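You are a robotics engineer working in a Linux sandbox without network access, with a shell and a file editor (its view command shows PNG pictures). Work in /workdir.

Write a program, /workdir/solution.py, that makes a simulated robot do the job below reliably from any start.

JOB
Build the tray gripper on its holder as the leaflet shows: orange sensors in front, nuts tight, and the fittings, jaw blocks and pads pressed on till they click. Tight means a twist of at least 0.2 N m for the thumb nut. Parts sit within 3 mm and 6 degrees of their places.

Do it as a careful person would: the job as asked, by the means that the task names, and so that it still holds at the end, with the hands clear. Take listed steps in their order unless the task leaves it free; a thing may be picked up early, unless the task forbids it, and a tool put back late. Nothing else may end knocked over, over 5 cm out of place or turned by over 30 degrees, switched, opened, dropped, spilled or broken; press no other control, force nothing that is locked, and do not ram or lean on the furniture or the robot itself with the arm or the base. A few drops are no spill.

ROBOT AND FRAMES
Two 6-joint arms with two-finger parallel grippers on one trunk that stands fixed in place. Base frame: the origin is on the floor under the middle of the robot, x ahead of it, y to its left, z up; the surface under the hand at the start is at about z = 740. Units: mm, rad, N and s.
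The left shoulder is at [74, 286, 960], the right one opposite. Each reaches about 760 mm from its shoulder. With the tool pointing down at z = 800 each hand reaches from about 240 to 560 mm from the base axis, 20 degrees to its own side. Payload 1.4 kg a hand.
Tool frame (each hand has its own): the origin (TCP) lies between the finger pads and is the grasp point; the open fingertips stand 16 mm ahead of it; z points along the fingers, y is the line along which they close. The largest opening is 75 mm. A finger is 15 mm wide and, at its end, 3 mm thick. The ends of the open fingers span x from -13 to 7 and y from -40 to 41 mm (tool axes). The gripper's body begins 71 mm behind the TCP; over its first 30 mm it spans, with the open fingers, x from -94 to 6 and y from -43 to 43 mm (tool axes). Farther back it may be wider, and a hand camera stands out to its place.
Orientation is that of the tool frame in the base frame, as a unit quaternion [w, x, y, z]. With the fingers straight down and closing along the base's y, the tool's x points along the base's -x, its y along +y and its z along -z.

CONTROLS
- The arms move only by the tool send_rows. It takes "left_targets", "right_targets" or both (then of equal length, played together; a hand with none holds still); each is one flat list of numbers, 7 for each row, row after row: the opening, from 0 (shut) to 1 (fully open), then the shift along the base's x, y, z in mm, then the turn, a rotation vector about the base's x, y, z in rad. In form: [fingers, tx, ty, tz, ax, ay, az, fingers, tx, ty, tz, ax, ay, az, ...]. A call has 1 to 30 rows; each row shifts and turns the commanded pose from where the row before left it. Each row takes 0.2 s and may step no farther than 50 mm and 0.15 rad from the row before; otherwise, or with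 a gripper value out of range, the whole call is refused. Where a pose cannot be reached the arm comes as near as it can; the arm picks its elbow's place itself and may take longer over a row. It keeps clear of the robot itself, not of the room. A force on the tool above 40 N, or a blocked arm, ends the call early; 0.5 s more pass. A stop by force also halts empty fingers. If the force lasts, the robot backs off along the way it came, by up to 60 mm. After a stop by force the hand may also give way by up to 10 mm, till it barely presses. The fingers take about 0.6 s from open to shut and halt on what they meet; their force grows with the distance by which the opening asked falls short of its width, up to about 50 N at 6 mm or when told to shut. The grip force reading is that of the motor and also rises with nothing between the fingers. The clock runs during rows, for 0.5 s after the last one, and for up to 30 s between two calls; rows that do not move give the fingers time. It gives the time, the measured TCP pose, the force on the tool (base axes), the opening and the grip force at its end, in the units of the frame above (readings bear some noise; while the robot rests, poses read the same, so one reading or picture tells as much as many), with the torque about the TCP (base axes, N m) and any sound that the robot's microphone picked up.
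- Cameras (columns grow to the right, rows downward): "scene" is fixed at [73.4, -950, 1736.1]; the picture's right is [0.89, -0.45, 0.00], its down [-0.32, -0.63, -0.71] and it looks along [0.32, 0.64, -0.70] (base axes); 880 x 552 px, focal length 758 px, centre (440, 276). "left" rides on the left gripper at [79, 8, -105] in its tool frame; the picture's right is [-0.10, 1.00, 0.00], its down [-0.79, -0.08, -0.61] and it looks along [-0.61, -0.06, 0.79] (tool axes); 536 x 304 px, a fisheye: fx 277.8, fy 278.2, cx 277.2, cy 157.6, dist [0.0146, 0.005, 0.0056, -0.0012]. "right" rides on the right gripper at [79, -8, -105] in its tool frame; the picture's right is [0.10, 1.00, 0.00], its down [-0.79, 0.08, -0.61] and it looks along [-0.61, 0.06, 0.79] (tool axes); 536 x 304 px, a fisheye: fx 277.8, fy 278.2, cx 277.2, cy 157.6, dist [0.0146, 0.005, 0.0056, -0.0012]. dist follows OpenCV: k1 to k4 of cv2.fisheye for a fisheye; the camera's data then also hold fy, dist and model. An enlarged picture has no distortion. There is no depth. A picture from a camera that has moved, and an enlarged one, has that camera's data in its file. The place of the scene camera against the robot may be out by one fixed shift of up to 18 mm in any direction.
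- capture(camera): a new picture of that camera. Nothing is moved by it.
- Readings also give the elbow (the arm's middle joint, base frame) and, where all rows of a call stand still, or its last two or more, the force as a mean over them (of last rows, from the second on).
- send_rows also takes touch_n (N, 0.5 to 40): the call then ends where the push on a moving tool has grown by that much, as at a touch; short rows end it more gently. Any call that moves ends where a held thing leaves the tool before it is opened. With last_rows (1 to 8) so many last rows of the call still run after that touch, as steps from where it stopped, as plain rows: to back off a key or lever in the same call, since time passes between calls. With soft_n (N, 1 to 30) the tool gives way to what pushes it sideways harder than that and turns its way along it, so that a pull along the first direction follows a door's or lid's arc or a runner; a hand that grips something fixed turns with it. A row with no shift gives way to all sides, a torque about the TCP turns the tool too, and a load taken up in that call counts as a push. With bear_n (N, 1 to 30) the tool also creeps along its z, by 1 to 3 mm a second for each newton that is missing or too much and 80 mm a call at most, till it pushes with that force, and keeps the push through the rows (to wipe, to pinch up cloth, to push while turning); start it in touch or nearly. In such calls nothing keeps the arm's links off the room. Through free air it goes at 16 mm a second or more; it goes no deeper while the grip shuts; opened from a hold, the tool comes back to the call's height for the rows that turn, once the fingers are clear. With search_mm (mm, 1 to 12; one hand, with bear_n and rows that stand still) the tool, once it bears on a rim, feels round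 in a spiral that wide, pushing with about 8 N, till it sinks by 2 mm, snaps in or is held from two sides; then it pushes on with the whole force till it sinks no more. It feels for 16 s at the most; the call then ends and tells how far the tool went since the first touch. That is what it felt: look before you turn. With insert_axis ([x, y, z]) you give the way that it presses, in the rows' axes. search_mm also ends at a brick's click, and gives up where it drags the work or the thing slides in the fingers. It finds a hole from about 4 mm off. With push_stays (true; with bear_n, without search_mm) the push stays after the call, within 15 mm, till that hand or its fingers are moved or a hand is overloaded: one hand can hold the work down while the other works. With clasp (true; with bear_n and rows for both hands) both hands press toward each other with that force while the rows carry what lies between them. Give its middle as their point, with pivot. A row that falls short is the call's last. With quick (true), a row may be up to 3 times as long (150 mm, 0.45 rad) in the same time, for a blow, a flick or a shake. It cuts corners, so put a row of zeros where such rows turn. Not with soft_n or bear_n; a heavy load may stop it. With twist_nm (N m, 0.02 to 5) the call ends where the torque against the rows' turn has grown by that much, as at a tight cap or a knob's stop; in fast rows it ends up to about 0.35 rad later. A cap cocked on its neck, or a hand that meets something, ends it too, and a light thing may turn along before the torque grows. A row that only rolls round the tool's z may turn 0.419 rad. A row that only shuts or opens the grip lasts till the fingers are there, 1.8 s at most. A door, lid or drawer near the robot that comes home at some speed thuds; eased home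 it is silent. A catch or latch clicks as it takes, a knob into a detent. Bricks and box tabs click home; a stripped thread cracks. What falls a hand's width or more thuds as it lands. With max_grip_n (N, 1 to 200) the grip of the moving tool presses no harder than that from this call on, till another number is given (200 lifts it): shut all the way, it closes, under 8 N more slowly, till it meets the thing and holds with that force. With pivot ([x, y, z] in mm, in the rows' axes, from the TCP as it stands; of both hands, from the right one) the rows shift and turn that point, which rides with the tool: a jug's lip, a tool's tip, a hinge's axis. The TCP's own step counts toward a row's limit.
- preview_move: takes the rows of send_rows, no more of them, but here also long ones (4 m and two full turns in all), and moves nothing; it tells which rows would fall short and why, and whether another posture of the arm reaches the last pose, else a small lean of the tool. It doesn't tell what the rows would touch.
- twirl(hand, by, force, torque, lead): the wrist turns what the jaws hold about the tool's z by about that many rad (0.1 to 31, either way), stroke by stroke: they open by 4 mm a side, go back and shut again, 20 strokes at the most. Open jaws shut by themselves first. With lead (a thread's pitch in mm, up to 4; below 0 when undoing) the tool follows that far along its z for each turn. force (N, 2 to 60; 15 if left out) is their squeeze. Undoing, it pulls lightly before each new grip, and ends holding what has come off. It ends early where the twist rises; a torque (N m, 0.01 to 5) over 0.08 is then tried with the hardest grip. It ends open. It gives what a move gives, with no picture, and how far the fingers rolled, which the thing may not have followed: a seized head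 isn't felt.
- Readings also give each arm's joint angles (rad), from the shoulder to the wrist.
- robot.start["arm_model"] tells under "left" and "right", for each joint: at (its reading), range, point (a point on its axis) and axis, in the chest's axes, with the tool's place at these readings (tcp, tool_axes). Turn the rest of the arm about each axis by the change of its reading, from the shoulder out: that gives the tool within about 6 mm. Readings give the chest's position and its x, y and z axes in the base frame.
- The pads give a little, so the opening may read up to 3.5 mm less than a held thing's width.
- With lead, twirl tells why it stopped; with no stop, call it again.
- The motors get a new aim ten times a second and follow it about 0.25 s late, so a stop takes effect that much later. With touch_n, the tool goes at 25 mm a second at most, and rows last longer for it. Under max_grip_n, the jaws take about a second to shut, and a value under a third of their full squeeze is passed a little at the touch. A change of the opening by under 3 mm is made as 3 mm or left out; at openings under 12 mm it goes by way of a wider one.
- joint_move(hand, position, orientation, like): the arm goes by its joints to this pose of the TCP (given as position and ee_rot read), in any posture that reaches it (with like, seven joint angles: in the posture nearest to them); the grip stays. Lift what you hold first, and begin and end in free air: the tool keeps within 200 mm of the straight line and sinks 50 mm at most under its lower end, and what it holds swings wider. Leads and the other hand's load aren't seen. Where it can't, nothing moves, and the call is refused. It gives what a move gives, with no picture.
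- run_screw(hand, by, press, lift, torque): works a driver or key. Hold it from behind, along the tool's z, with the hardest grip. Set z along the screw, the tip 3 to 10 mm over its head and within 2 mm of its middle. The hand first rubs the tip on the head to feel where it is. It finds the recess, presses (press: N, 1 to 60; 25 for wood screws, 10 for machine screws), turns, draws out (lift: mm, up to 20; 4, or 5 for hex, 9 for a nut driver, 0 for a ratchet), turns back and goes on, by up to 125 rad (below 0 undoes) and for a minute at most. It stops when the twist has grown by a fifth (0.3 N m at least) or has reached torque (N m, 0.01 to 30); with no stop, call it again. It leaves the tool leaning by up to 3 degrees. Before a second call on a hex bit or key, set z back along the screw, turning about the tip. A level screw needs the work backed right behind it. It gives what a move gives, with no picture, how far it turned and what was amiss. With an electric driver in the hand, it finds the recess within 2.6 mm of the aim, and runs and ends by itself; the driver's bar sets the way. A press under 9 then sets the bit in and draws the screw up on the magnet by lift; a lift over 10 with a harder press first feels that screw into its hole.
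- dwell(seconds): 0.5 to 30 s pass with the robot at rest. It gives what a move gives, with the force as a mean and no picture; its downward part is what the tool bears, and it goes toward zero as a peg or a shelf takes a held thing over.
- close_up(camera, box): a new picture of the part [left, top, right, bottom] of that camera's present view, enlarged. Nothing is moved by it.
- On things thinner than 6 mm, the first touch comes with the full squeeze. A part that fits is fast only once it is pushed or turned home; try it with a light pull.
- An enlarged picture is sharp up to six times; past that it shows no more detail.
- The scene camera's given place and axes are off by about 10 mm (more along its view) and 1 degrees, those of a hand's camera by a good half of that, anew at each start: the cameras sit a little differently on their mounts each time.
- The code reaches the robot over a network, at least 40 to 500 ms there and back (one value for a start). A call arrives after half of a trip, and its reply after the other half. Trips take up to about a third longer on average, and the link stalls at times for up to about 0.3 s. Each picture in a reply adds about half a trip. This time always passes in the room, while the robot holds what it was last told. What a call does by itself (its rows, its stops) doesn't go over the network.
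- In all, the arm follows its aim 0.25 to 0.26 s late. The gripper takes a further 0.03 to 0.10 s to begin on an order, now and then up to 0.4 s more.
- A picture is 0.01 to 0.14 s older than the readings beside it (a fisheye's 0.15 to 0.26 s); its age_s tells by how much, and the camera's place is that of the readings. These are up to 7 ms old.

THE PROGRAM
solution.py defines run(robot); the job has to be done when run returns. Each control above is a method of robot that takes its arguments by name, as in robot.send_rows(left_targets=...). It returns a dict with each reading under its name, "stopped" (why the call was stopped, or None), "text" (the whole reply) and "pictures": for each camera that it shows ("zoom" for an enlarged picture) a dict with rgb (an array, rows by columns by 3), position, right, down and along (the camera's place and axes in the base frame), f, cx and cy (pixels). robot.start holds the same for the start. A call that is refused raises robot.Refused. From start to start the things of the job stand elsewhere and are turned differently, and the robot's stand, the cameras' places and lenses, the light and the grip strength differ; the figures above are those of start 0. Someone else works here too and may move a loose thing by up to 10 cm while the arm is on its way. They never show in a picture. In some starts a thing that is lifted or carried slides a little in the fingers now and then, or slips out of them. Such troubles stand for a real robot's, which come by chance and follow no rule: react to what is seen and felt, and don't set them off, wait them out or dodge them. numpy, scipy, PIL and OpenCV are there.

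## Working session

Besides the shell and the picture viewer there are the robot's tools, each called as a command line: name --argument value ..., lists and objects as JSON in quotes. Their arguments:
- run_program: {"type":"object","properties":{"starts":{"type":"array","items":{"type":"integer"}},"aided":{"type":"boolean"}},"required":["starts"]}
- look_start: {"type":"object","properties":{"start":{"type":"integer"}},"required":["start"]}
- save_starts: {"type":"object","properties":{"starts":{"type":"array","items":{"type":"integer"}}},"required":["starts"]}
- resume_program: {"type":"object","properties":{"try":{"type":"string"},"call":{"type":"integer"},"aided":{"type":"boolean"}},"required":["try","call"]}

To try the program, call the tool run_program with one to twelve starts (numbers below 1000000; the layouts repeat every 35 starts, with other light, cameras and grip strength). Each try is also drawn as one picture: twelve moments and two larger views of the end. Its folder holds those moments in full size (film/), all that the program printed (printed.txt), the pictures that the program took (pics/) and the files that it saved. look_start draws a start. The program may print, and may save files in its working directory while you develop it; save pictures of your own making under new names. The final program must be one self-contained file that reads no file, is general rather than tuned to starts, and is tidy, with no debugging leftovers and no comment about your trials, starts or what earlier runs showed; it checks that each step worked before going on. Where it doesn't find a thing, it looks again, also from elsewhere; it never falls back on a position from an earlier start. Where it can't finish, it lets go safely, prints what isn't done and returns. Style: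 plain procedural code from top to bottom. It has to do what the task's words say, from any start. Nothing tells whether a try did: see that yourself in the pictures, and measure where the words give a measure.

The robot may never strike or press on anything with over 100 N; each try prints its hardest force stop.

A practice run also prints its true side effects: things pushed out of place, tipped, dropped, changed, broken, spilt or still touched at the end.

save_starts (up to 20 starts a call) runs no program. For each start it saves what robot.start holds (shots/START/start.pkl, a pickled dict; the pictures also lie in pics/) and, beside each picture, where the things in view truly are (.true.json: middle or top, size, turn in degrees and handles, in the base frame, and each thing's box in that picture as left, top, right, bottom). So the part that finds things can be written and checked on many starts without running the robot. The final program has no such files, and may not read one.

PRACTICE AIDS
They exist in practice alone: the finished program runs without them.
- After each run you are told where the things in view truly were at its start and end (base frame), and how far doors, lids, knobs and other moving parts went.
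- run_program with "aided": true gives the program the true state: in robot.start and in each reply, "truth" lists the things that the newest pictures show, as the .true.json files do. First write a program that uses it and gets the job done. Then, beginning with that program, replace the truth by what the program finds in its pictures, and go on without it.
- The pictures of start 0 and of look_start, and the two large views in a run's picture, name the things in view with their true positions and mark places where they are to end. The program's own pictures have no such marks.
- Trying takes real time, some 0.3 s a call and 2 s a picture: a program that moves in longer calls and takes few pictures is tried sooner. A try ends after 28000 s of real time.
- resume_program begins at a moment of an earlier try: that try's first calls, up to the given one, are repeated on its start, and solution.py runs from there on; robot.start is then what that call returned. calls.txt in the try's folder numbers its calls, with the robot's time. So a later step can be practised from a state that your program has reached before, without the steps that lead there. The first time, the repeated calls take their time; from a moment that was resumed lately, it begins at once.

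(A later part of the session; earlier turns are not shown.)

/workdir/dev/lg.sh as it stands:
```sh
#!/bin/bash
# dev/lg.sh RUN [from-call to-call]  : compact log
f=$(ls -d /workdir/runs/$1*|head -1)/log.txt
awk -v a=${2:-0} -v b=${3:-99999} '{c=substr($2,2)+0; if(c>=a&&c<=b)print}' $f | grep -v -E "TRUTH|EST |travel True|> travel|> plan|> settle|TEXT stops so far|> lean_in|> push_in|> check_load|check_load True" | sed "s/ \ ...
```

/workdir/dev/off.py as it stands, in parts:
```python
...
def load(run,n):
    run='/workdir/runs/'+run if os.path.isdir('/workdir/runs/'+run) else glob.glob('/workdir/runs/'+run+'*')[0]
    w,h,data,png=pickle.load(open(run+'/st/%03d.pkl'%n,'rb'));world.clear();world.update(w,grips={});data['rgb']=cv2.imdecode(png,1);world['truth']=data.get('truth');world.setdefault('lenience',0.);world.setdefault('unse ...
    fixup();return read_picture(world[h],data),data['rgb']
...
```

```bash
cd /workdir; cat src/40_filter.py; sed -n 1,330p src/50_vision.py
```

```text
# ---------------------------------------------------------------------------------- the estimate
# world["x"] and world["P"] are the mean and covariance of all errors. An arm has a small twist
# on its mount and, per joint, an offset, a give under weight, a play by direction and a wobble that changes
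# as it moves. A thing (a camera too) has a small twist on its frame, which is given in the frame of what it is on.
# world["unseen"] tells how easily a missing thing could have been overlooked at each point of
# TABLE_GRID, and world["green"] how much more often than not the table's top was seen there.

TABLE_GRID = np.stack(np.meshgrid(np.arange(190, 811, 20.), np.arange(-640, 641, 20.), [TABLE + 9]), axis=-1).reshape(-1, 3)
WOBBLE = np.array([.05, .05, .06, .15, .15, .15]) * DEG
ARM_MEAN = np.ravel([(0, 0, 0, 0, -.7, 0), (0, .55, 0, 0, 0, 0), (0, .03, .02, .5, .55, .22),
                     (-.08, -.025, 0, .01, -.03, -.05), np.zeros(6)]) * DEG
ARM_SIGMA = np.ravel([(3 / DEG, 3 / DEG, 2.5 / DEG, .3, .4, 0), (.5, .4, .5, 2.5, 2, 2), (0, .025, .045, .25, .4, .3),
                      (.04, .025, .03, .06, .07, .07), WOBBLE / DEG]) * DEG


def new_errors(mean, covariance):
    """Adds entries to the estimate and gives their slice."""
    n = len(world["x"])
    world["x"] = np.r_[world["x"], mean]
    world["P"] = np.pad(world["P"], (0, len(mean)))
    world["P"][n:, n:] = covariance
    return slice(n, len(world["x"]))


def new_arm(hand):
    """An arm's mount and swing make up for what the offsets of its wrist do to the place of a tool that points down."""
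    A = np.eye(30)
    A[0, 9], A[1, 10], A[6, 10] = 240, -45, -.28
    at = new_errors(ARM_MEAN, A @ np.diag(ARM_SIGMA ** 2) @ A.T)
    return {"kind": "hand", "name": hand, "mount": slice(at.start, at.start + 6), "at": slice(at.start + 6, at.stop),
            "holds": None, "lag": np.zeros(6), "opening": 1., "parked": False}


def new_thing(kind):
    return {"kind": kind, "at": new_errors(np.zeros(6), np.eye(6)), "on": None, "base": np.eye(4),
            "known": False, "doubtful": False, "done": False, "last": None, "misses": 0}


def locate_hand(arm, read):
    """The true tool frame for a reading, and how it changes with the estimate."""
    hand, load = arm["name"], KINDS[arm["holds"]["kind"]]["mass"] if arm["holds"] else 0
    _, points, axes = skeleton(hand, joints_for(hand, read, as_read=True)[0], as_read=True)
    factors = np.array([np.ones(6), gravity_torques(read, points, axes, load), arm["lag"], np.ones(6)])
    errors = (world["x"][arm["at"]].reshape(4, 6) * factors).sum(0)
    T, J, before = mount_of(hand) @ shift(-BASE[hand]), np.zeros((6, len(world["x"]))), []
    for point, axis, error in zip(points, axes, errors):
        R = turn(axis * error)
        before.append((apply(T, point), T[:3, :3] @ axis))
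        T = T @ frame(R, point - R @ point)
    points, axes = np.swapaxes(before, 0, 1)
    J[:, arm["mount"]] = adjoint(mount_of(hand))
    J[:, arm["at"]] = np.tile(np.c_[np.cross(points, axes), axes].T, 4) * factors.ravel()
    return T @ read, J


def locate(thing):
    """The frame of an arm's tool or of a thing in the base frame, and how it changes with the estimate."""
    if thing is None:
        return np.eye(4), np.zeros((6, len(world["x"])))
    if thing["kind"] == "hand":
        return locate_hand(thing, thing["read"])
    T, J = locate(thing["on"])
    T = T @ thing["base"] @ twist(world["x"][thing["at"]])
    J[:, thing["at"]] += adjoint(T)
    return T, J


def pose(thing):
    return locate(thing)[0]


def middle(thing):
    return apply(pose(thing), SHAPES[thing["kind"]]["middle"])


def relation(thing, other):
    """The frame of a thing in that of another, and how it changes (as a twist of the thing)."""
    (T, J), (U, K) = locate(thing), locate(other)
    return inverse(U) @ T, adjoint(inverse(T)) @ (J - K)


def reading_for(arm, T):
    """What the arm reads when its tool truly is at T."""
    read = T
    for _ in range(4):
        read = read @ inverse(locate_hand(arm, read)[0]) @ T
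    return read


def put(thing, on, base, covariance):
    """Gives a thing a new place and forgets the old one."""
    at = thing["at"]
    thing.update(on=on, base=base, known=True)
    world["x"][at], world["P"][at], world["P"][:, at] = 0, 0, 0
    world["P"][at, at] = covariance


def attach(thing, on, spin=np.eye(4)):
    """Lets a thing ride on something else, from where it is; spin moves its frame within its own symmetry."""
    base, H = relation(thing, on)
    A = np.eye(len(world["x"]))
    A[thing["at"]] = adjoint(inverse(spin)) @ H
    world["P"] = A @ world["P"] @ A.T
    world["x"][thing["at"]] = 0
    thing.update(on=on, base=base @ spin)


def forget(thing):
    """Gives up a thing's place. It is most likely to be found near there, unless it may never have been there."""
    thing.update(last=thing["last"] if thing["doubtful"] else middle(thing), known=False, doubtful=False, on=None, misses=0)
    world["unseen"] = np.ones(len(TABLE_GRID))


def loosen(thing, covariance):
    world["P"][thing["at"], thing["at"]] += covariance


def play(thing, along, around, point=None):
    """A covariance for a thing that shifts and turns about its middle, with the axes of the base frame."""
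    A = adjoint(frame(pose(thing)[:3, :3].T, SHAPES[thing["kind"]]["middle"] if point is None else point))
    return without_spin(thing["kind"], A @ spread(np.zeros(3), along, around) @ A.T)


def without_spin(kind, covariance):
    keep = np.r_[np.ones(5), 1e-2 if KINDS[kind].get("sides") == ROUND else 1]
    return covariance * np.outer(keep, keep)


def wobble_of(arm):
    return slice(arm["at"].stop - 6, arm["at"].stop)


def shake(arm, amount, extra=0.):
    """After a move of that many rad, part of the wobble is new."""
    at, kept = wobble_of(arm), np.exp(-amount / .6)
    world["x"][at] *= kept
    world["P"][at] *= kept
    world["P"][:, at] *= kept
    world["P"][at, at] += np.diag(WOBBLE ** 2) * (1 - kept ** 2 + extra)


def correct(measure, weight, pull=0.):
    """Takes in a measurement: measure() gives values h and their change; they cost h.weight.h / 2 - pull.h."""
    x, P = world["x"].copy(), world["P"]
    for _ in range(3):
        h, H = measure()
        gain = P @ H.T @ np.linalg.inv(np.eye(len(h)) + weight @ H @ P @ H.T)
        world["x"] = x + gain @ (pull - weight @ (h - H @ (world["x"] - x)))
    P = P - gain @ weight @ (H @ P)
    world["P"] = (P + P.T) / 2


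def correct_relation(thing, other, T, weight, pull=0.):
    """Takes in that a thing is at T in the frame of another, in the directions that have weight."""
    def measure():
        U, H = relation(thing, other)
        return untwist(inverse(T) @ U), H
    correct(measure, weight, pull)


def within_table(points):
    """How far points are inside the table's edges, seen from above."""
    lines = ConvexHull(TABLE_GRID[world["green"] > 0, :2]).equations
    return -(points[..., :2] @ lines[:, :2].T + lines[:, 2]).max(-1)


def other_arm(arm):
    return world[HANDS[arm["name"] == "left"]]


def things(*kinds):
    return [t for t in world["things"] if t["known"] and (not kinds or t["kind"] in kinds)]


def loose_things():
    return [t for t in things() if t["on"] is None and t["kind"] not in FIXTURES]


def bodies(but=()):
    """The shapes and frames of all that stands about."""
    return [(SHAPES[t["kind"]], pose(t)) for t in things() if not any(t is b for b in but)] + [(SHELF, np.eye(4))]


# ---------------------------------------------------------------------------------- pictures

def project(pic, points):
    """The pixels of points in the camera's frame."""
    xy, z = points[..., :2], points[..., 2:]
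    if "dist" not in pic:
        return xy / np.maximum(z, 1) * pic["f"] + pic["centre"]
    r = length(xy)[..., None] + 1e-9
    angle = np.arctan2(r, z)
    return xy / r * angle * np.polyval([*pic["dist"][::-1], 1], angle * angle) * pic["f"] + pic["centre"]


def rays(pic, pixels):
    """The directions, in the camera's frame, in which pixels look."""
    xy = (pixels - pic["centre"]) / pic["f"]
    if "dist" not in pic:
        return unit(np.c_[xy, np.ones(len(xy))])
    r = angle = length(xy) + 1e-9
    for _ in range(4):
        angle = r / np.polyval([*pic["dist"][::-1], 1], angle * angle)
    return np.c_[xy * (np.sin(angle) / r)[:, None], np.cos(angle)]


def lens_of(data):
    lens = {"f": np.array([data["f"], data.get("fy", data["f"])]), "centre": np.array([data["cx"], data["cy"]]) - .5,
            "size": np.array(data["rgb"].shape[1::-1])}
    return {**lens, "dist": np.array(data["dist"])} if data.get("model") == "fisheye" else lens


def camera_frame(data):
    return square_frame(np.array([data["right"], data["down"], data["along"]]).T, data["position"])


def log_colours(rgb):
    """The red and the blue of each pixel against its green, and its brightness, all as logarithms."""
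    logs = np.log(cv2.GaussianBlur(np.asarray(rgb, np.float32), (0, 0), 1.) + 4)
    return logs[..., 0] - logs[..., 1], logs[..., 2] - logs[..., 1], logs.mean(2)


def table_colour(rgb):
    """How a camera renders the table's green: the least red of the common colours in a whole view."""
    a, b, level = log_colours(rgb)
    counts, reds, blues = np.histogram2d(a[level > 3.4], b[level > 3.4], (40, 20), [(-.5, .3), (-.4, 0)])
    counts = cv2.GaussianBlur(counts, (0, 0), 1.5)
    i, j = np.argwhere((counts == cv2.dilate(counts, np.ones((5, 5)))) & (counts > .2 * counts.max()))[0]
    table = (np.abs(a - reds[i] - .01) < .09) & (np.abs(b - blues[j] - .01) < .09) & (level > 3.4)
    return np.array([np.median(values[table]) for values in (a, b, level)])


def colour_maps(arm, rgb):
    """Which pixels have which colour, judged against the table's green."""
    a, b, level = log_colours(rgb)
    table = (np.abs(a - arm["green"][0]) < .09) & (np.abs(b - arm["green"][1]) < .09) & (level > 3.4)
    if table.mean() > .08:
        arm["green"][2] = np.median(level[table])
    a, b, level = a - arm["green"][0] - .24, b - arm["green"][1] - .14, level - arm["green"][2]
    dull = (np.abs(a) < .3) & (np.abs(b) < .33)
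    grey = dull & (a > -.14)
    dark = dull & (level < -.55) & ((a > -.14) | (level < -1.))
    return np.stack([(np.abs(a + .24) < .1) & (np.abs(b + .14) < .14) & ~dark, grey, dark, grey & (level > -.5),
                     (b > .2) & (a < -.1) | (b > .35), (b < -.45) & (a < .45), (b < -.4) & (a > .33),
                     (a > .5) & (b > -.45)], axis=-1).astype(np.float32)


def edge_maps(smooth):
    """How surely an edge runs through each pixel, for eight directions."""
    gx, gy = (cv2.Sobel(smooth, cv2.CV_32F, *order) / 8 for order in ((1, 0), (0, 1)))
    xx, xy, yy = ((p * q).sum(2) for p, q in ((gx, gx), (gx, gy), (gy, gy)))
    noise = float(np.sqrt(np.median((xx + yy)[::4, ::4])))
    across = [np.sqrt(np.abs(xx * c * c + xy * (2 * c * s) + yy * s * s))
              for k in range(8) for c, s in [(float(np.cos(k * np.pi / 8)), float(np.sin(k * np.pi / 8)))]]
    sure = np.stack([np.maximum(across[k] - 1.5 * across[k - 4] - noise, 0) for k in range(8)], axis=-1)
    return sure / (sure + 2), noise


def coarser(edges, colours):
    """Maps of edges and colours at full size and halved five times."""
    maps = {"edges": [edges], "colours": [colours]}
    for _ in range(5):
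        maps["edges"].append(cv2.GaussianBlur(cv2.dilate(maps["edges"][-1], np.ones((3, 3)))[::2, ::2], (3, 3), .7))
        maps["colours"].append(cv2.pyrDown(maps["colours"][-1]))
    return maps


def read_picture(arm, data):
    """Prepares a picture of an arm's camera, and takes over the arm's reading from it."""
    arm["read"] = camera_frame(data) @ inverse(arm["camera"]["base"])
    rgb = np.asarray(data["rgb"], np.float32)
    smooth = cv2.GaussianBlur(16 * np.sqrt(rgb + 4), (0, 0), .8)
    edges, noise = edge_maps(smooth)
    return {**lens_of(data), **coarser(edges, colour_maps(arm, rgb)), "arm": arm, "smooth": smooth, "noise": noise,
            "hand": hand_shape(arm["gap"]), "other hand": hand_shape(other_arm(arm)["gap"])}


def inside(pic, pixels, border=3):
    return ((pixels > border) & (pixels < pic["size"] - 1 - border)).all(-1)


def look_up(maps, level, pixels, channels):
    values = maps[level]
    column, row = (np.clip(pixels[..., i] / 2 ** level + .5, 0, values.shape[1 - i] - 1).astype(int) for i in (0, 1))
    return values[row, column, channels]


def unblocked(eye, points, blockers, shrink=.3):
    """What share of the way from the eye to each point is free."""
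    share = np.ones(len(points))
    for body, T in blockers:
        start, way = apply(inverse(T), eye), (points - eye) @ T[:3, :3]
        t = np.clip(way @ (body["middle"] - start) / (way * way).sum(1), 0, share)
        near = np.flatnonzero(length(start + t[:, None] * way - body["middle"]) < body["radius"] - shrink)
        for planes in body["planes"] if len(near) else ():
            rate = way[near] @ planes[:, :3].T + 1e-9
            t = -(planes[:, :3] @ start + planes[:, 3] + shrink) / rate
            enter, leave = np.where(rate < 0, t, 0).max(1).clip(0), np.where(rate > 0, t, 1).min(1)
            share[near] = np.minimum(share[near], np.where(enter < leave, enter, 1))
    return share


def hidden(eye, points, blockers, shrink=.3):
    """Which points cannot be seen from the eye."""
    return unblocked(eye, points, blockers, shrink) < 1


def outline(body, eye):
    """The edge points of a shape that face the eye, with their directions."""
    edges = body["edges"]
    sight = unit(eye - edges[:, :3])
    rows = [edges[np.maximum((sight * edges[:, 6:9]).sum(1), (sight * edges[:, 9:]).sum(1)) > .04, :6]]
    for foot, top, radius in ((r[:3], r[3:6], r[6]) for r in body["rods"]):
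        axis, count = unit(top - foot), int(np.clip(length(top - foot) / 1.5, 3, 14))
        away = eye - foot - axis * ((eye - foot) @ axis)
        cosine = radius / length(away)
        for side in (-1, 1) if length(away) > .2 * length(eye - foot) and cosine < 1 else ():
            out = cosine * unit(away) + side * np.sqrt(1 - cosine ** 2) * np.cross(axis, unit(away))
            points = foot + radius * out + np.outer((np.arange(count) + .5) / count, top - foot)
            rows.append(np.c_[points, np.tile(axis, (count, 1))])
    rows = np.vstack(rows)
    return rows[:, :3], rows[:, 3:]


def coloured(body, up):
    """The patches of a shape that have a known colour when that direction is up."""
    patches = body["patches"].copy()
    patches[(patches[:, 6] == METAL) & (patches[:, 3:6] @ up > .78), 6] = GREY
    return patches[patches[:, 6] < METAL]


def hands_in(pic):
    return [(pic["hand"], pose(pic["arm"])), (pic["other hand"], pose(other_arm(pic["arm"])))]


def in_view(pic, body, C, blockers):
    """The edge points (with directions) and the patches of a shape, at C from the camera, that the picture shows."""
    camera = pose(pic["arm"]["camera"])
    T, eye = camera @ C, inverse(C)[:3, 3]
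    points, directions = outline(body, eye)
    patches = coloured(body, T[2, :3])
    patches = patches[(unit(eye - patches[:, :3]) * patches[:, 3:6]).sum(1) > .2]
    every = np.vstack([points, patches[:, :3]])
    seen = inside(pic, project(pic, apply(C, every))) & (apply(C, every)[:, 2] > 10)
    seen[seen] = ~hidden(camera[:3, 3], apply(T, every[seen]), blockers + [(body, T)])
    if body is not pic["hand"]:
        seen[seen] = ~hidden(camera[:3, 3], apply(T, every[seen]), hands_in(pic), -.7)
    return points[seen[:len(points)]], directions[seen[:len(points)]], patches[seen[len(points):]]


def image_edges(pic, C, points, directions):
    """The pixels of edge points, their normals, and how the pixels move with a twist of the thing."""
    pixels = project(pic, apply(C, points))
    slopes = np.stack([project(pic, apply(C, points + .01 * e)) - pixels for e in (X, Y, Z)], axis=-1) / .01
    along = unit((slopes @ directions[:, :, None])[..., 0])
    moves = np.concatenate([slopes, np.cross(points[:, None], slopes)], axis=-1)
    return pixels, along[:, ::-1] * [-1, 1], moves


def turns_of(normals):
    """Which of the eight edge maps goes with each normal."""
    return np.round(np.arctan2(normals[:, 1], normals[:, 0]) * 8 / np.pi).astype(int) % 8


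def search(pic, C, covariance, points, directions, patches):
    """The twist at which edges and colours agree best, found by a swarm that narrows step by step,
    and over how many pixels it was sought."""
    random = world["random"]
    keep = random.permutation(len(points))[:110]
    points, directions, patches = points[keep], directions[keep], patches[random.permutation(len(patches))[:50]]
    _, normals, moves = image_edges(pic, C, points, directions)
    stiffness, prior = np.einsum("nij,nik->jk", moves, moves) / len(points), np.linalg.inv(covariance)
    scale = reach = np.sqrt(np.trace(stiffness @ covariance))
    every, turns, colours = np.vstack([points, patches[:, :3]]), turns_of(normals), patches[:, 6].astype(int)
    swarm = 1.4 * random.standard_normal((900, 6)) @ np.linalg.cholesky(covariance).T
    swarm[:300] *= random.random((300, 1))
    while True:
        scale *= .55
        level = int(np.clip(np.log2(scale / 1.3), 0, 5))
        pixels = project(pic, apply(C @ twist(swarm), every))
        score = look_up(pic["edges"], level, pixels[:, :len(points)], turns).mean(1) - .002 * (swarm @ prior * swarm).sum(1)
        if len(patches):
            score += .6 * look_up(pic["colours"], max(level - 1, 0), pixels[:, len(points):], colours).sum(1) / (len(patches) + 2)
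        best = swarm[np.argsort(-score)[:25]]
        if scale < 1.2:
            return best[0], reach
        jitter = np.linalg.cholesky(np.linalg.inv(2 * prior + stiffness / (.4 * scale) ** 2))
        swarm = np.vstack([best, best[(25 * random.random(275) ** 2).astype(int)] + random.standard_normal((275, 6)) @ jitter.T])


def edge_peaks(pic, pixels, normals, reach):
    """Where, along each normal, the picture has edges, and how strong they are."""
    steps = np.arange(-reach - 1, reach + 1.01, .5)
    profile = 0
    for aside in (-1.5, 0, 1.5):
        at = (pixels[:, None] + steps[:, None] * normals[:, None] + aside * normals[:, None, ::-1] * [1, -1]).astype(np.float32)
        profile = profile + cv2.remap(pic["smooth"], at[..., 0], at[..., 1], cv2.INTER_CUBIC, borderMode=cv2.BORDER_REPLICATE) / 3
    slope = length(profile[:, 2:] - profile[:, :-2])
    before, here, after = slope[:, :-2], slope[:, 1:-1], slope[:, 2:]
    peak = (here >= before) & (here > after) & (here > .8 + 1.5 * pic["noise"])
    return steps[2:-2] + .25 * (before - after) / np.minimum(before - 2 * here + after, -1e-6), np.where(peak, np.minimum(here, 20), 0)


def match(pic, body, start, covariance, blockers):
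    """Fits a shape to a picture, from the frame start in the camera's. None if too little of it is in view."""
    view = in_view(pic, body, start, blockers)
    if len(view[0]) < 12:
        return None
    covariance = covariance + spread(body["middle"], .1, .1)
    change, reach = search(pic, start, covariance, *view)
    C = start @ twist(change)
    points, directions, patches = in_view(pic, body, C, blockers)
    if len(points) < 12:
        return None
    distance = length(apply(C, points.mean(0)))
    blur = max(.55, .12 * pic["f"][0] / distance)
    prior, rows = np.linalg.inv(4 * covariance), np.arange(len(points))
    for width in (3 * blur, 2 * blur, 1.3 * blur, blur):
        pixels, normals, moves = image_edges(pic, C, points, directions)
        offsets, strengths = edge_peaks(pic, pixels, normals, np.ceil(2.5 * width))
        J, step, so_far = np.einsum("ni,nij->nj", normals, moves), np.zeros(6), untwist(inverse(start) @ C)
        for _ in range(3):
            chosen = (strengths / (1 + ((offsets - (J @ step)[:, None]) / width) ** 2)).argmax(1)
            found, offset = strengths[rows, chosen] > 0, offsets[rows, chosen]
            weights = found / (1 + ((offset - J @ step) / width) ** 2) ** 2 / (2 * blur) ** 2
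            weight = J.T @ (J * weights[:, None])
            step = np.linalg.solve(weight + prior, J.T @ (weights * offset) - prior @ so_far)
        C = C @ twist(step)
    hits = found & (np.abs(offset - J @ step) < 1.5 * blur)
    agree = look_up(pic["colours"], 0, project(pic, apply(C, patches[:, :3])), patches[:, 6].astype(int))

    # The flanks of a lying dowel mirror the table. A grey stripe of its size is as good as its outline.
    beside = pixels + normals * np.sign(((pixels - pixels.mean(0)) * normals).sum(1))[:, None] * 2 * pic["f"][0] / distance
    stripe = (body is SHAPES["dowel"] and len(agree) > 14 and agree.mean() > .9
              and look_up(pic["colours"], 0, beside, GREY).mean() < .25)

    # The shape itself is not exact, which limits what one picture can tell. A plate seen edge-on tells only its plane.
    size, slack = np.sqrt(points.var(0).sum()), .06 + .25 * distance / pic["f"][0]
    sight = unit(inverse(C)[:3, 3] - points.mean(0))
    floor = spread(points.mean(0), slack, 1.5 * slack / size / DEG)
    floor[:3, :3] += np.outer(sight, sight) * (distance * slack / size) ** 2
    if body is SHAPES["plate"] and abs(sight[1]) < .25:
        floor += spread(points.mean(0), (8, 0, 8), (0, 5, 3))
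    damping = np.linalg.inv(np.eye(6) + weight @ floor)
    weight, pull = damping @ weight, damping @ (J.T @ (weights * (offset - J @ step)))
    off = pull + weight @ untwist(inverse(start) @ C)
    surprise = off @ np.linalg.pinv(weight + weight @ covariance @ weight, 1e-9, True) @ off
    return {"C": C, "weight": (weight + weight.T) / 2, "pull": pull, "surprise": surprise, "count": len(points),
            "edges": max(hits.mean(), .88 * stripe), "colours": (agree.sum() + 1) / (len(agree) + 1), "reach": reach,
            "scale": distance / pic["f"][0]}


def convincing(fit, edges=.5):
    """Whether a fit finds well over that share of its edges: the more so, the wider it was sought.
    Where very many edges are there, glare or shade may hide the colours."""
    if fit is None or fit["count"] * (fit["edges"] - .3) < 5:
        return False
    luck, sure = 2 * np.log2(max(fit["reach"] / 2, 1)), fit["count"] * (fit["edges"] - .75)
    return (fit["count"] * (fit["edges"] - edges) > luck
            and (fit["count"] * (fit["edges"] - .55) > luck + 16 or fit["colours"] > (.35 if sure > 4 else .6)))


def merit(fit, T=np.eye(4)):
    """How well a fit of a thing at T explains the picture; upright is the more likely."""
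    return fit["count"] * (fit["edges"] - .5) + 15 * fit["colours"] + 3 * T[2, 2] if fit else -np.inf


def try_fit(pic, thing, doubt=0.):
    """Fits a thing where it is thought to be; doubt is a further covariance of all errors."""
    C, H = relation(thing, pic["arm"]["camera"])
    return match(pic, SHAPES[thing["kind"]], C, H @ (world["P"] + doubt) @ H.T, bodies(but=[thing]))


def accept(pic, thing, fit):
    correct_relation(thing, pic["arm"]["camera"], fit["C"], fit["weight"], fit["pull"])
    thing.update(seen=world["pictures"], doubtful=False)


def observe(pic, thing, changes=(), shaky=None, edges=.5):
    """Takes in what a picture shows of a thing, even if its place changed by one of these covariances,
    and the shaky arm is more off its estimate than is usual."""
    fit, taken = try_fit(pic, thing), 0.
    for change in changes:
        plausible = convincing(fit, edges) and fit["surprise"] < 14
        if plausible and fit["edges"] > .85:
            break
        doubt = np.zeros_like(world["P"])
        doubt[thing["at"], thing["at"]] = change
        if shaky:
            doubt[wobble_of(shaky), wobble_of(shaky)] = np.diag(16 * WOBBLE ** 2)
        other = try_fit(pic, thing, doubt)
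        if convincing(other, edges) and (merit(other) - merit(fit)) / (2 + .04 * other["count"]) > (1 if plausible else -1):
            fit, taken = other, doubt
    if not convincing(fit, edges) or fit["surprise"] > 30:
        return False
    world["P"] += taken
    accept(pic, thing, fit)
    return True


def observe_fingers(pic):
    """The fingers in the picture tell how the camera sits on the hand."""
    arm = pic["arm"]
    C, H = relation(arm, arm["camera"])
    load = [(SHAPES[arm["holds"]["kind"]], pose(arm["holds"]))] if arm["holds"] else []
    fit = match(pic, pic["hand"], C, H @ world["P"] @ H.T, load)
    if not convincing(fit, .6):
        return False
    accept(pic, arm, fit)
    return True


def take_bearings(pic, but=()):
```

```bash
cd /workdir; cat > /tmp/a.py <<'E'
import pickle,glob,sys
run=sys.argv[1];a,b=int(sys.argv[2]),int(sys.argv[3])
for n in range(a,b+1):
    try: st,hand,data,_=pickle.load(open(f'runs/{run}/st/{n:03d}.pkl','rb'))
    except Exception as e: print(n,e);continue
    print(n,hand[0],[(t['name'][-5:],t.get('centre'),t.get('tilt')) for t in data['truth'] or [] if t['name'] in sys.argv[4:]])
E
python3 /tmp/a.py 027_start54 218 271 'finger pad' 'finger plate' | sed 's/\.0//g' | cut -c1-200; W=160 dev/lg.sh 027_start54 690 731 | grep -v -E "fit (jaw|head|sensor|holder|adapter|nut|fitting|pin|buffer)"
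```

```text
218 r [('plate', [529, 226, 889], 1), ('plate', [532, 73, 889], 2), ('r pad', [637, -128, 777], 0)]
219 r [('plate', [529, 226, 889], 1), ('plate', [532, 73, 889], 2), ('r pad', [530, 74, 975], 1)]
220 l [('plate', [529, 226, 889], 1), ('plate', [532, 73, 889], 2), ('r pad', [530, 74, 975], 1)]
221 r [('plate', [529, 226, 889], 1), ('plate', [532, 74, 889], 1), ('r pad', [530, 74, 954], 2)]
222 l [('plate', [529, 226, 889], 1), ('plate', [532, 74, 889], 1), ('r pad', [530, 74, 954], 2)]
223 r [('plate', [529, 226, 889], 1), ('plate', [532, 74, 889], 1), ('r pad', [532, 74, 943], 1)]
224 l [('plate', [529, 226, 889], 1), ('plate', [532, 74, 889], 1), ('r pad', [532, 74, 943], 1)]
225 r [('plate', [529, 226, 889], 1), ('plate', [532, 74, 889], 1), ('r pad', [532, 74, 943], 1)]
226 l [('plate', [529, 226, 889], 1), ('plate', [532, 74, 889], 1), ('r pad', [532, 74, 943], 1)]
227 r [('plate', [529, 226, 889], 1), ('plate', [531, 74, 889], 0), ('r pad', [531, 74, 943], 0)]
228 l [('plate', [529, 226, 889], 1), ('plate', [531, 74, 889], 0), ('r pad', [531, 74, 943], 0)]
229 r [('plate', [529, 226, 889], 1), ('plate', [531, 74, 889], 0), ('r pad', [531, 74, 943], 0)]
230 l [('plate', [529, 226, 889], 1), ('plate', [531, 74, 889], 0), ('r pad', [531, 74, 943], 0)]
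231 r [('plate', [529, 226, 889], 1), ('plate', [531, 76, 889], 2), ('r pad', [531, 78, 943], 2)]
232 l [('plate', [529, 226, 889], 1), ('plate', [531, 76, 889], 2), ('r pad', [531, 78, 943], 2)]
233 r [('plate', [529, 226, 889], 1), ('plate', [531, 76, 889], 2), ('r pad', [531, 78, 943], 2)]
234 l [('plate', [529, 226, 889], 1), ('plate', [531, 76, 889], 2), ('r pad', [531, 78, 943], 2)]
235 r [('plate', [529, 226, 889], 1), ('plate', [531, 76, 889], 2), ('r pad', [531, 78, 943], 2)]
236 l [('plate', [529, 226, 889], 1), ('plate', [531, 76, 889], 2), ('r pad', [531, 78, 943], 2)]
237 r [('plate', [529, 226, 889], 1), ('plate', [531, 76, 889], 2), ('r pad', [531, 78, 943], 2)]
238 r [('plate', [529, 226, 889], 1), ('plate', [531, 76, 889], 2), ('r pad', [531, 78, 943], 2)]
239 r [('plate', [529, 226, 889], 1), ('plate', [531, 76, 889], 2), ('r pad', [531, 78, 943], 2)]
240 r [('plate', [529, 226, 889], 1), ('plate', [531, 76, 889], 2), ('r pad', [531, 78, 943], 2)]
241 l [('plate', [529, 226, 889], 1), ('plate', [531, 76, 889], 2), ('r pad', [531, 78, 943], 2)]
242 l [('plate', [529, 226, 889], 1), ('plate', [531, 76, 889], 2), ('r pad', [531, 78, 943], 2)]
243 l [('plate', [529, 226, 889], 1), ('plate', [531, 76, 889], 2), ('r pad', [531, 78, 943], 2)]
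244 l [('plate', [529, 226, 889], 1), ('plate', [531, 76, 889], 2), ('r pad', [531, 78, 943], 2)]
245 r [('plate', [529, 226, 889], 1), ('plate', [531, 76, 889], 2), ('r pad', [531, 78, 943], 2)]
246 l [('plate', [529, 226, 889], 1), ('plate', [531, 76, 889], 2), ('r pad', [531, 78, 943], 2)]
247 r [('plate', [529, 226, 889], 1), ('plate', [531, 76, 889], 2), ('r pad', [531, 78, 943], 2)]
248 l [('plate', [529, 224, 889], 0), ('plate', [531, 76, 889], 2), ('r pad', [531, 78, 943], 2)]
249 r [('plate', [529, 224, 889], 0), ('plate', [531, 76, 889], 2), ('r pad', [531, 78, 943], 2)]
250 l [('plate', [529, 226, 889], 2), ('plate', [531, 76, 889], 2), ('r pad', [531, 78, 943], 2)]
251 r [('plate', [529, 226, 889], 2), ('plate', [531, 76, 889], 2), ('r pad', [531, 78, 943], 2)]
252 l [('plate', [529, 226, 889], 2), ('plate', [531, 76, 889], 2), ('r pad', [531, 78, 943], 2)]
253 r [('plate', [529, 226, 889], 2), ('plate', [531, 76, 889], 2), ('r pad', [531, 78, 943], 2)]
254 l [('plate', [529, 223, 889], 2), ('plate', [531, 76, 889], 2), ('r pad', [531, 78, 943], 2)]
255 r [('plate', [529, 223, 889], 2), ('plate', [531, 76, 889], 2), ('r pad', [531, 78, 943], 2)]
256 l [('plate', [529, 223, 889], 2), ('plate', [531, 76, 889], 2), ('r pad', [531, 78, 943], 2)]
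257 r [('plate', [529, 223, 889], 2), ('plate', [531, 76, 889], 2), ('r pad', [531, 78, 943], 2)]
258 l [('plate', [529, 225, 889], 1), ('plate', [531, 76, 889], 2), ('r pad', [531, 78, 943], 2)]
259 r [('plate', [529, 225, 889], 1), ('plate', [531, 76, 889], 2), ('r pad', [531, 78, 943], 2)]
260 r [('plate', [529, 225, 889], 1), ('plate', [531, 76, 889], 2), ('r pad', [531, 78, 943], 2)]
261 l [('plate', [529, 225, 889], 1), ('plate', [531, 76, 889], 2), ('r pad', [531, 78, 943], 2)]
262 l [('plate', [529, 225, 889], 1), ('plate', [531, 76, 889], 2), ('r pad', [531, 78, 943], 2)]
263 r [('plate', [529, 225, 889], 1), ('plate', [531, 76, 889], 2), ('r pad', [531, 78, 943], 2)]
264 r [('plate', [529, 225, 889], 1), ('plate', [531, 76, 889], 2), ('r pad', [531, 78, 943], 2)]
265 l [('plate', [529, 225, 889], 1), ('plate', [531, 76, 889], 2), ('r pad', [531, 78, 943], 2)]
266 l [('plate', [529, 225, 889], 1), ('plate', [531, 76, 889], 2), ('r pad', [531, 78, 943], 2)]
267 r [('plate', [529, 225, 889], 1), ('plate', [531, 76, 889], 2), ('r pad', [531, 78, 943], 2)]
268 r [('plate', [529, 225, 889], 1), ('plate', [531, 76, 889], 2), ('r pad', [531, 78, 943], 2)]
269 l [('plate', [529, 225, 889], 1), ('plate', [531, 76, 889], 2), ('r pad', [531, 78, 943], 2)]
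270 l [('plate', [529, 225, 889], 1), ('plate', [531, 76, 889], 2), ('r pad', [531, 78, 943], 2)]
271 r [('plate', [529, 225, 889], 1), ('plate', [531, 76, 889], 2), ('r pad', [531, 78, 943], 2)]
c690 r n3 o0 [3.8 2.9 3.7] -> t1111.5 [517.3, 79.3, 970.4] F [0.6, 0.7, 0.4] gap 14.9 55.6 
c690 < lean_in 2.13 [-0.1 0.2 2.1] yaw179.9 tilt0.6
c690 < find_mouth True 
c690 > slide_in right pad
c691 r n5 o0 [-0.1 0.4 -13.3] {'touch_n': 6} -> t1112.9 [517.4, 79.7, 970.9] F [2.3, 1.7, 2.2] gap 14.9 56.3 row 4: TOUCH 
c691 < push_in 2.07 [0.3 0.6 2.1] yaw179.9 tilt0.4
c691 < slide_in True 
c692 r n5 o0 [-15.2 -5.6 -24.2] -> t1114.5 [515.5, 80.8, 966.7] F [-0.4, 0.7, 10.5] gap 14.9 56.0 
c693 r n4 o0 [13.3 6.7 20. ] -> t1116.0 [517.1, 80.7, 969.6] F [-0.9, -1.3, 0.2] gap 14.9 55.6 
c693 < lean_in 1.3 [0.2 1.2 1.3] yaw-180.0 tilt0.4
c694 r n6 o0 [-21.7 -8.3 -33.3] -> t1117.8 [515.1, 82.8, 963.2] F [-1.5, -1.3, 15.9] gap 14.9 55.7 {'heard': 'snap', 'stops so far': '3, the hardest at 45 N'}
c694 TEXT heard: snap | stops so far: 3, the hardest at 45 N
c695 r n5 o0 [19.7 10.4 26.9] -> t1119.4 [516.6, 83.0, 966.9] F [-2.3, -3.0, 3.0] gap 14.9 56.1 
c695 < lean_in -1.44 [-0.1 3.2 -1.4] yaw-179.7 tilt0.5
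c696 r n1 o26 [0. 0. 0.] -> t1120.4 [514.3, 82.8, 961.1] F [0.1, 0.8, -0.3] gap 25.9 0.1 
c697 r n5 o26 [-29.1 -1.9 30. ] -> t1122.1 [483.5, 81.4, 988.8] F [0.5, 1.4, -0.2] gap 25.9 0.1 
c697 > find_on_seat right pad pad [0. 0. 0.] yaw180.0 tilt0.0
c697 > look_at_seat right pad pad 3 0.5
c698 PIC 223 r zoom f976
c698 fit plate n30 e0.87 c1.00 s0.8 r19 [1. 1.4 0.5] 1.1deg
c698 fit pad n70 e0.76 c1.00 s1.2 r12 [-0.4 0.1 -0.5] 1.0deg
c698 fit pad wide n70 e0.73 c1.00 s0.6 r42 [-2. -0. -0.4] 1.2deg
c699 PIC 224 l zoom f1500
c699 fit plate n123 e0.94 c1.00 s1.5 r1 [-0. 0.4 0.2] 0.2deg
c699 fit pad n90 e0.57 c1.00 s0.7 r2 [-0. -0.2 0.1] 0.4deg
c699 fit pad wide n90 e0.63 c1.00 s1.6 r24 [1.4 -1.2 -0.1] 1.0deg
c699 < look_at_seat True [0. -0.1 -0.8] yaw179.4 tilt1.1
c699 < find_on_seat True [0. -0.1 -0.8] yaw-0.6 tilt1.1
c699 < install True 
c699 > make_fast pad pad
c699 < make_fast True 
c699 > straighten pad pad
c700 r n3 o32 [-0.5 3.3 7.5] -> t1124.1 [483.0, 84.7, 997.6] F [-0.8, -1.1, -1.2] gap 31.9 0.1 
c701 r n4 o32 [28.8 0.1 -30. ] {'touch_n': 8} -> t1126.6 [512.2, 84.5, 966.9] F [-0.3, 0.4, 0.1] gap 31.9 0.1 
c702 PIC 225 r zoom f991
c702 fit pad n70 e0.87 c1.00 s13.8 r26 [1.2 -1.4 0.7] 2.0deg
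c703 PIC 226 l zoom f912
c703 fit block n83 e0.96 c1.00 s0.4 r2 [0. 0.3 -0.3] 0.1deg
c703 fit rack n74 e0.99 c1.00 s1.9 r1 [-0.7 0.3 0.5] 0.2deg
c703 fit stand n54 e0.81 c0.94 s0.5 r1 [0. 0.1 -0.1] 0.1deg
c704 r n2 o32 [4.8 -1.9 0.3] -> t1128.5 [516.9, 82.6, 968.0] F [1.1, 0.2, -0.5] gap 31.9 0.1 
c705 r n2 o32 [0.2 0.1 -0.8] -> t1129.7 [516.8, 82.9, 966.9] F [2.7, 3.0, 0.3] gap 31.9 0.1 
c706 r n1 o0 [0. 0. 0.] -> t1130.7 [517.9, 82.6, 967.8] F [1.5, 1.0, 0.8] gap 15.1 55.7 
c707 r n1 o32 [0. 0. 0.] -> t1131.7 [517.8, 82.7, 967.8] F [-0.3, -1.1, -0.1] gap 32.1 0.1 
c708 r n5 o32 [-29.4 -0.4 29.8] -> t1133.3 [485.6, 81.5, 996.1] F [0.8, 1.8, 0.1] gap 32.1 0.0 
c708 > look_at_seat right pad pad 1
c709 PIC 227 r zoom f962
c709 fit plate n30 e0.93 c1.00 s0.3 r12 [0.1 0.5 -0.1] 0.4deg
c709 fit pad n70 e0.74 c1.00 s2.5 r4 [-0.2 0.1 -0.4] 0.3deg
c709 fit pad wide n70 e0.80 c1.00 s2.5 r40 [0. 0.3 1.6] 4.8deg
c710 PIC 228 l zoom f1502
c710 fit plate n124 e0.96 c1.00 s2.7 r1 [-0.5 0.1 0.2] 0.3deg
c710 fit pad n90 e0.54 c1.00 s4.9 r1 [-0. -0.2 0.4] 0.9deg
c710 fit pad wide n90 e0.67 c1.00 s1.5 r24 [0.9 -1.5 0.1] 1.5deg
c710 < look_at_seat True [0.3 -0.3 -1.1] yaw0.3 tilt1.3
c711 r n3 o32 [-2.6 2.6 0.5] -> t1135.4 [484.4, 84.0, 997.6] F [0.1, 0.3, 0.9] gap 32.1 0.1 
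c712 r n4 o32 [27.2 0.3 -29.7] {'touch_n': 8} -> t1138.0 [512.0, 85.9, 967.5] F [2.4, 3.2, 0.8] gap 32.1 0.1 
c713 PIC 229 r zoom f988
c713 fit pad n70 e0.87 c1.00 s2.0 r25 [0.3 -0.2 0.8] 1.0deg
c714 PIC 230 l zoom f912
c714 fit block n83 e0.96 c1.00 s0.8 r1 [0.2 0.4 -0.3] 0.1deg
c714 fit rack n74 e0.99 c1.00 s0.5 r1 [-0.3 0.2 0.2] 0.1deg
c715 r n2 o32 [3.8 -3.6 -0.5] -> t1139.9 [515.2, 82.3, 966.7] F [1.4, 1.8, 0.2] gap 32.1 0.0 
c716 r n2 o32 [0.7 0. 0. ] -> t1140.9 [516.2, 83.1, 969.5] F [-1.2, -1.3, -0.8] gap 32.1 0.1 
c717 r n1 o0 [0. 0. 0.] -> t1141.9 [516.7, 82.6, 969.0] F [-0.6, -2.0, -0.5] gap 15.0 56.3 
c718 r n1 o32 [0. 0. 0.] -> t1143.0 [516.5, 82.9, 967.5] F [1.0, 1.3, 0.4] gap 32.0 0.1 
c719 r n5 o32 [-30.1 -0.6 29.1] -> t1144.6 [487.3, 82.2, 995.2] F [1.0, 0.6, 0.1] gap 32.0 0.0 
c719 > look_at_seat right pad pad 1
c720 PIC 231 r zoom f959
c720 fit plate n51 e0.94 c1.00 s3.7 r13 [-0. 2.5 0. ] 1.9deg
c720 fit pad n70 e0.70 c1.00 s1.4 r5 [-0.4 0.1 -0.5] 0.3deg
c720 fit pad wide n70 e0.70 c1.00 s0.9 r41 [1.4 0.1 -0. ] 2.5deg
c721 PIC 232 l zoom f1505
c721 fit plate n123 e0.94 c1.00 s3.9 r1 [-0.4 -0.2 0.2] 0.4deg
c721 fit pad n90 e0.61 c1.00 s1.5 r1 [-0.2 -0.1 -0.1] 0.3deg
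c721 fit pad wide n90 e0.69 c1.00 s0.5 r24 [0.5 -0.8 -0.2] 1.7deg
c721 < look_at_seat True [0.1 -0.2 -0.7] yaw0.3 tilt2.0
c722 r n3 o32 [-4.2 1.8 0.8] -> t1146.6 [483.4, 84.2, 998.3] F [-0.9, -0.9, -0.3] gap 32.0 0.0 
c723 r n4 o32 [28.3 0.4 -30.9] {'touch_n': 8} -> t1149.2 [510.0, 84.2, 966.7] F [-1.3, -0.2, 0.0] gap 32.0 0.0 
c724 PIC 233 r zoom f993
c724 fit pad n70 e0.83 c1.00 s4.1 r25 [0.6 -0.5 0.9] 1.4deg
c725 PIC 234 l zoom f912
c725 fit block n83 e0.90 c1.00 s0.6 r1 [0.1 0.4 -0.3] 0.1deg
c725 fit rack n74 e0.99 c1.00 s0.5 r1 [-0.3 0.2 0.2] 0.1deg
c725 fit stand n54 e0.81 c0.94 s0.4 r1 [0.1 -0. -0.1] 0.1deg
c726 r n2 o32 [5.5 -0.5 -0.1] -> t1151.1 [516.3, 83.4, 966.4] F [-1.6, -1.1, -0.5] gap 32.0 0.1 
c727 r n1 o0 [0. 0. 0.] -> t1152.1 [516.2, 83.7, 965.6] F [1.2, 2.1, 1.4] gap 15.2 56.4 
c728 r n1 o32 [0. 0. 0.] -> t1153.1 [515.8, 82.4, 963.2] F [1.7, 1.5, 0.6] gap 32.2 0.1 
c729 r n5 o32 [-29.9 0.9 29.3] -> t1154.7 [486.4, 83.3, 994.3] F [2.2, 1.1, 0.8] gap 32.2 0.1 
c729 > look_at_seat right pad pad 1
c730 PIC 235 r zoom f961
c730 fit plate n34 e0.97 c1.00 s0.1 r12 [0.1 0.1 -0.1] 0.2deg
c730 fit pad n70 e0.73 c1.00 s1.4 r4 [-0.4 0.1 0.2] 0.4deg
c730 fit pad wide n70 e0.70 c1.00 s0.4 r41 [-1.2 0.1 0.5] 1.0deg
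c731 PIC 236 l zoom f1505
c731 fit plate n123 e0.96 c1.00 s1.4 r1 [-0.4 0.1 0.2] 0.2deg
c731 fit pad n90 e0.67 c1.00 s1.0 r1 [-0. -0. 0.] 0.4deg
c731 fit pad wide n90 e0.70 c1.00 s0.3 r24 [0.4 -0.5 -0.1] 1.3deg
c731 < look_at_seat True [-0.1 -0.3 -0.1] yaw-0.0 tilt1.1
c731 < straighten None 
c731 < fit_part True 
c731 SNAP call 729
c731 > fit_part pad
c731 > next_leg pad arr
c731 < next_leg tuple [642. -216. 749.] cost10.5 right w16.0 sl0 sk0,0 t27s0>t27s0 [398. 90. 740.] yaw20.0 tilt0.0
c731 > take pad leg
```

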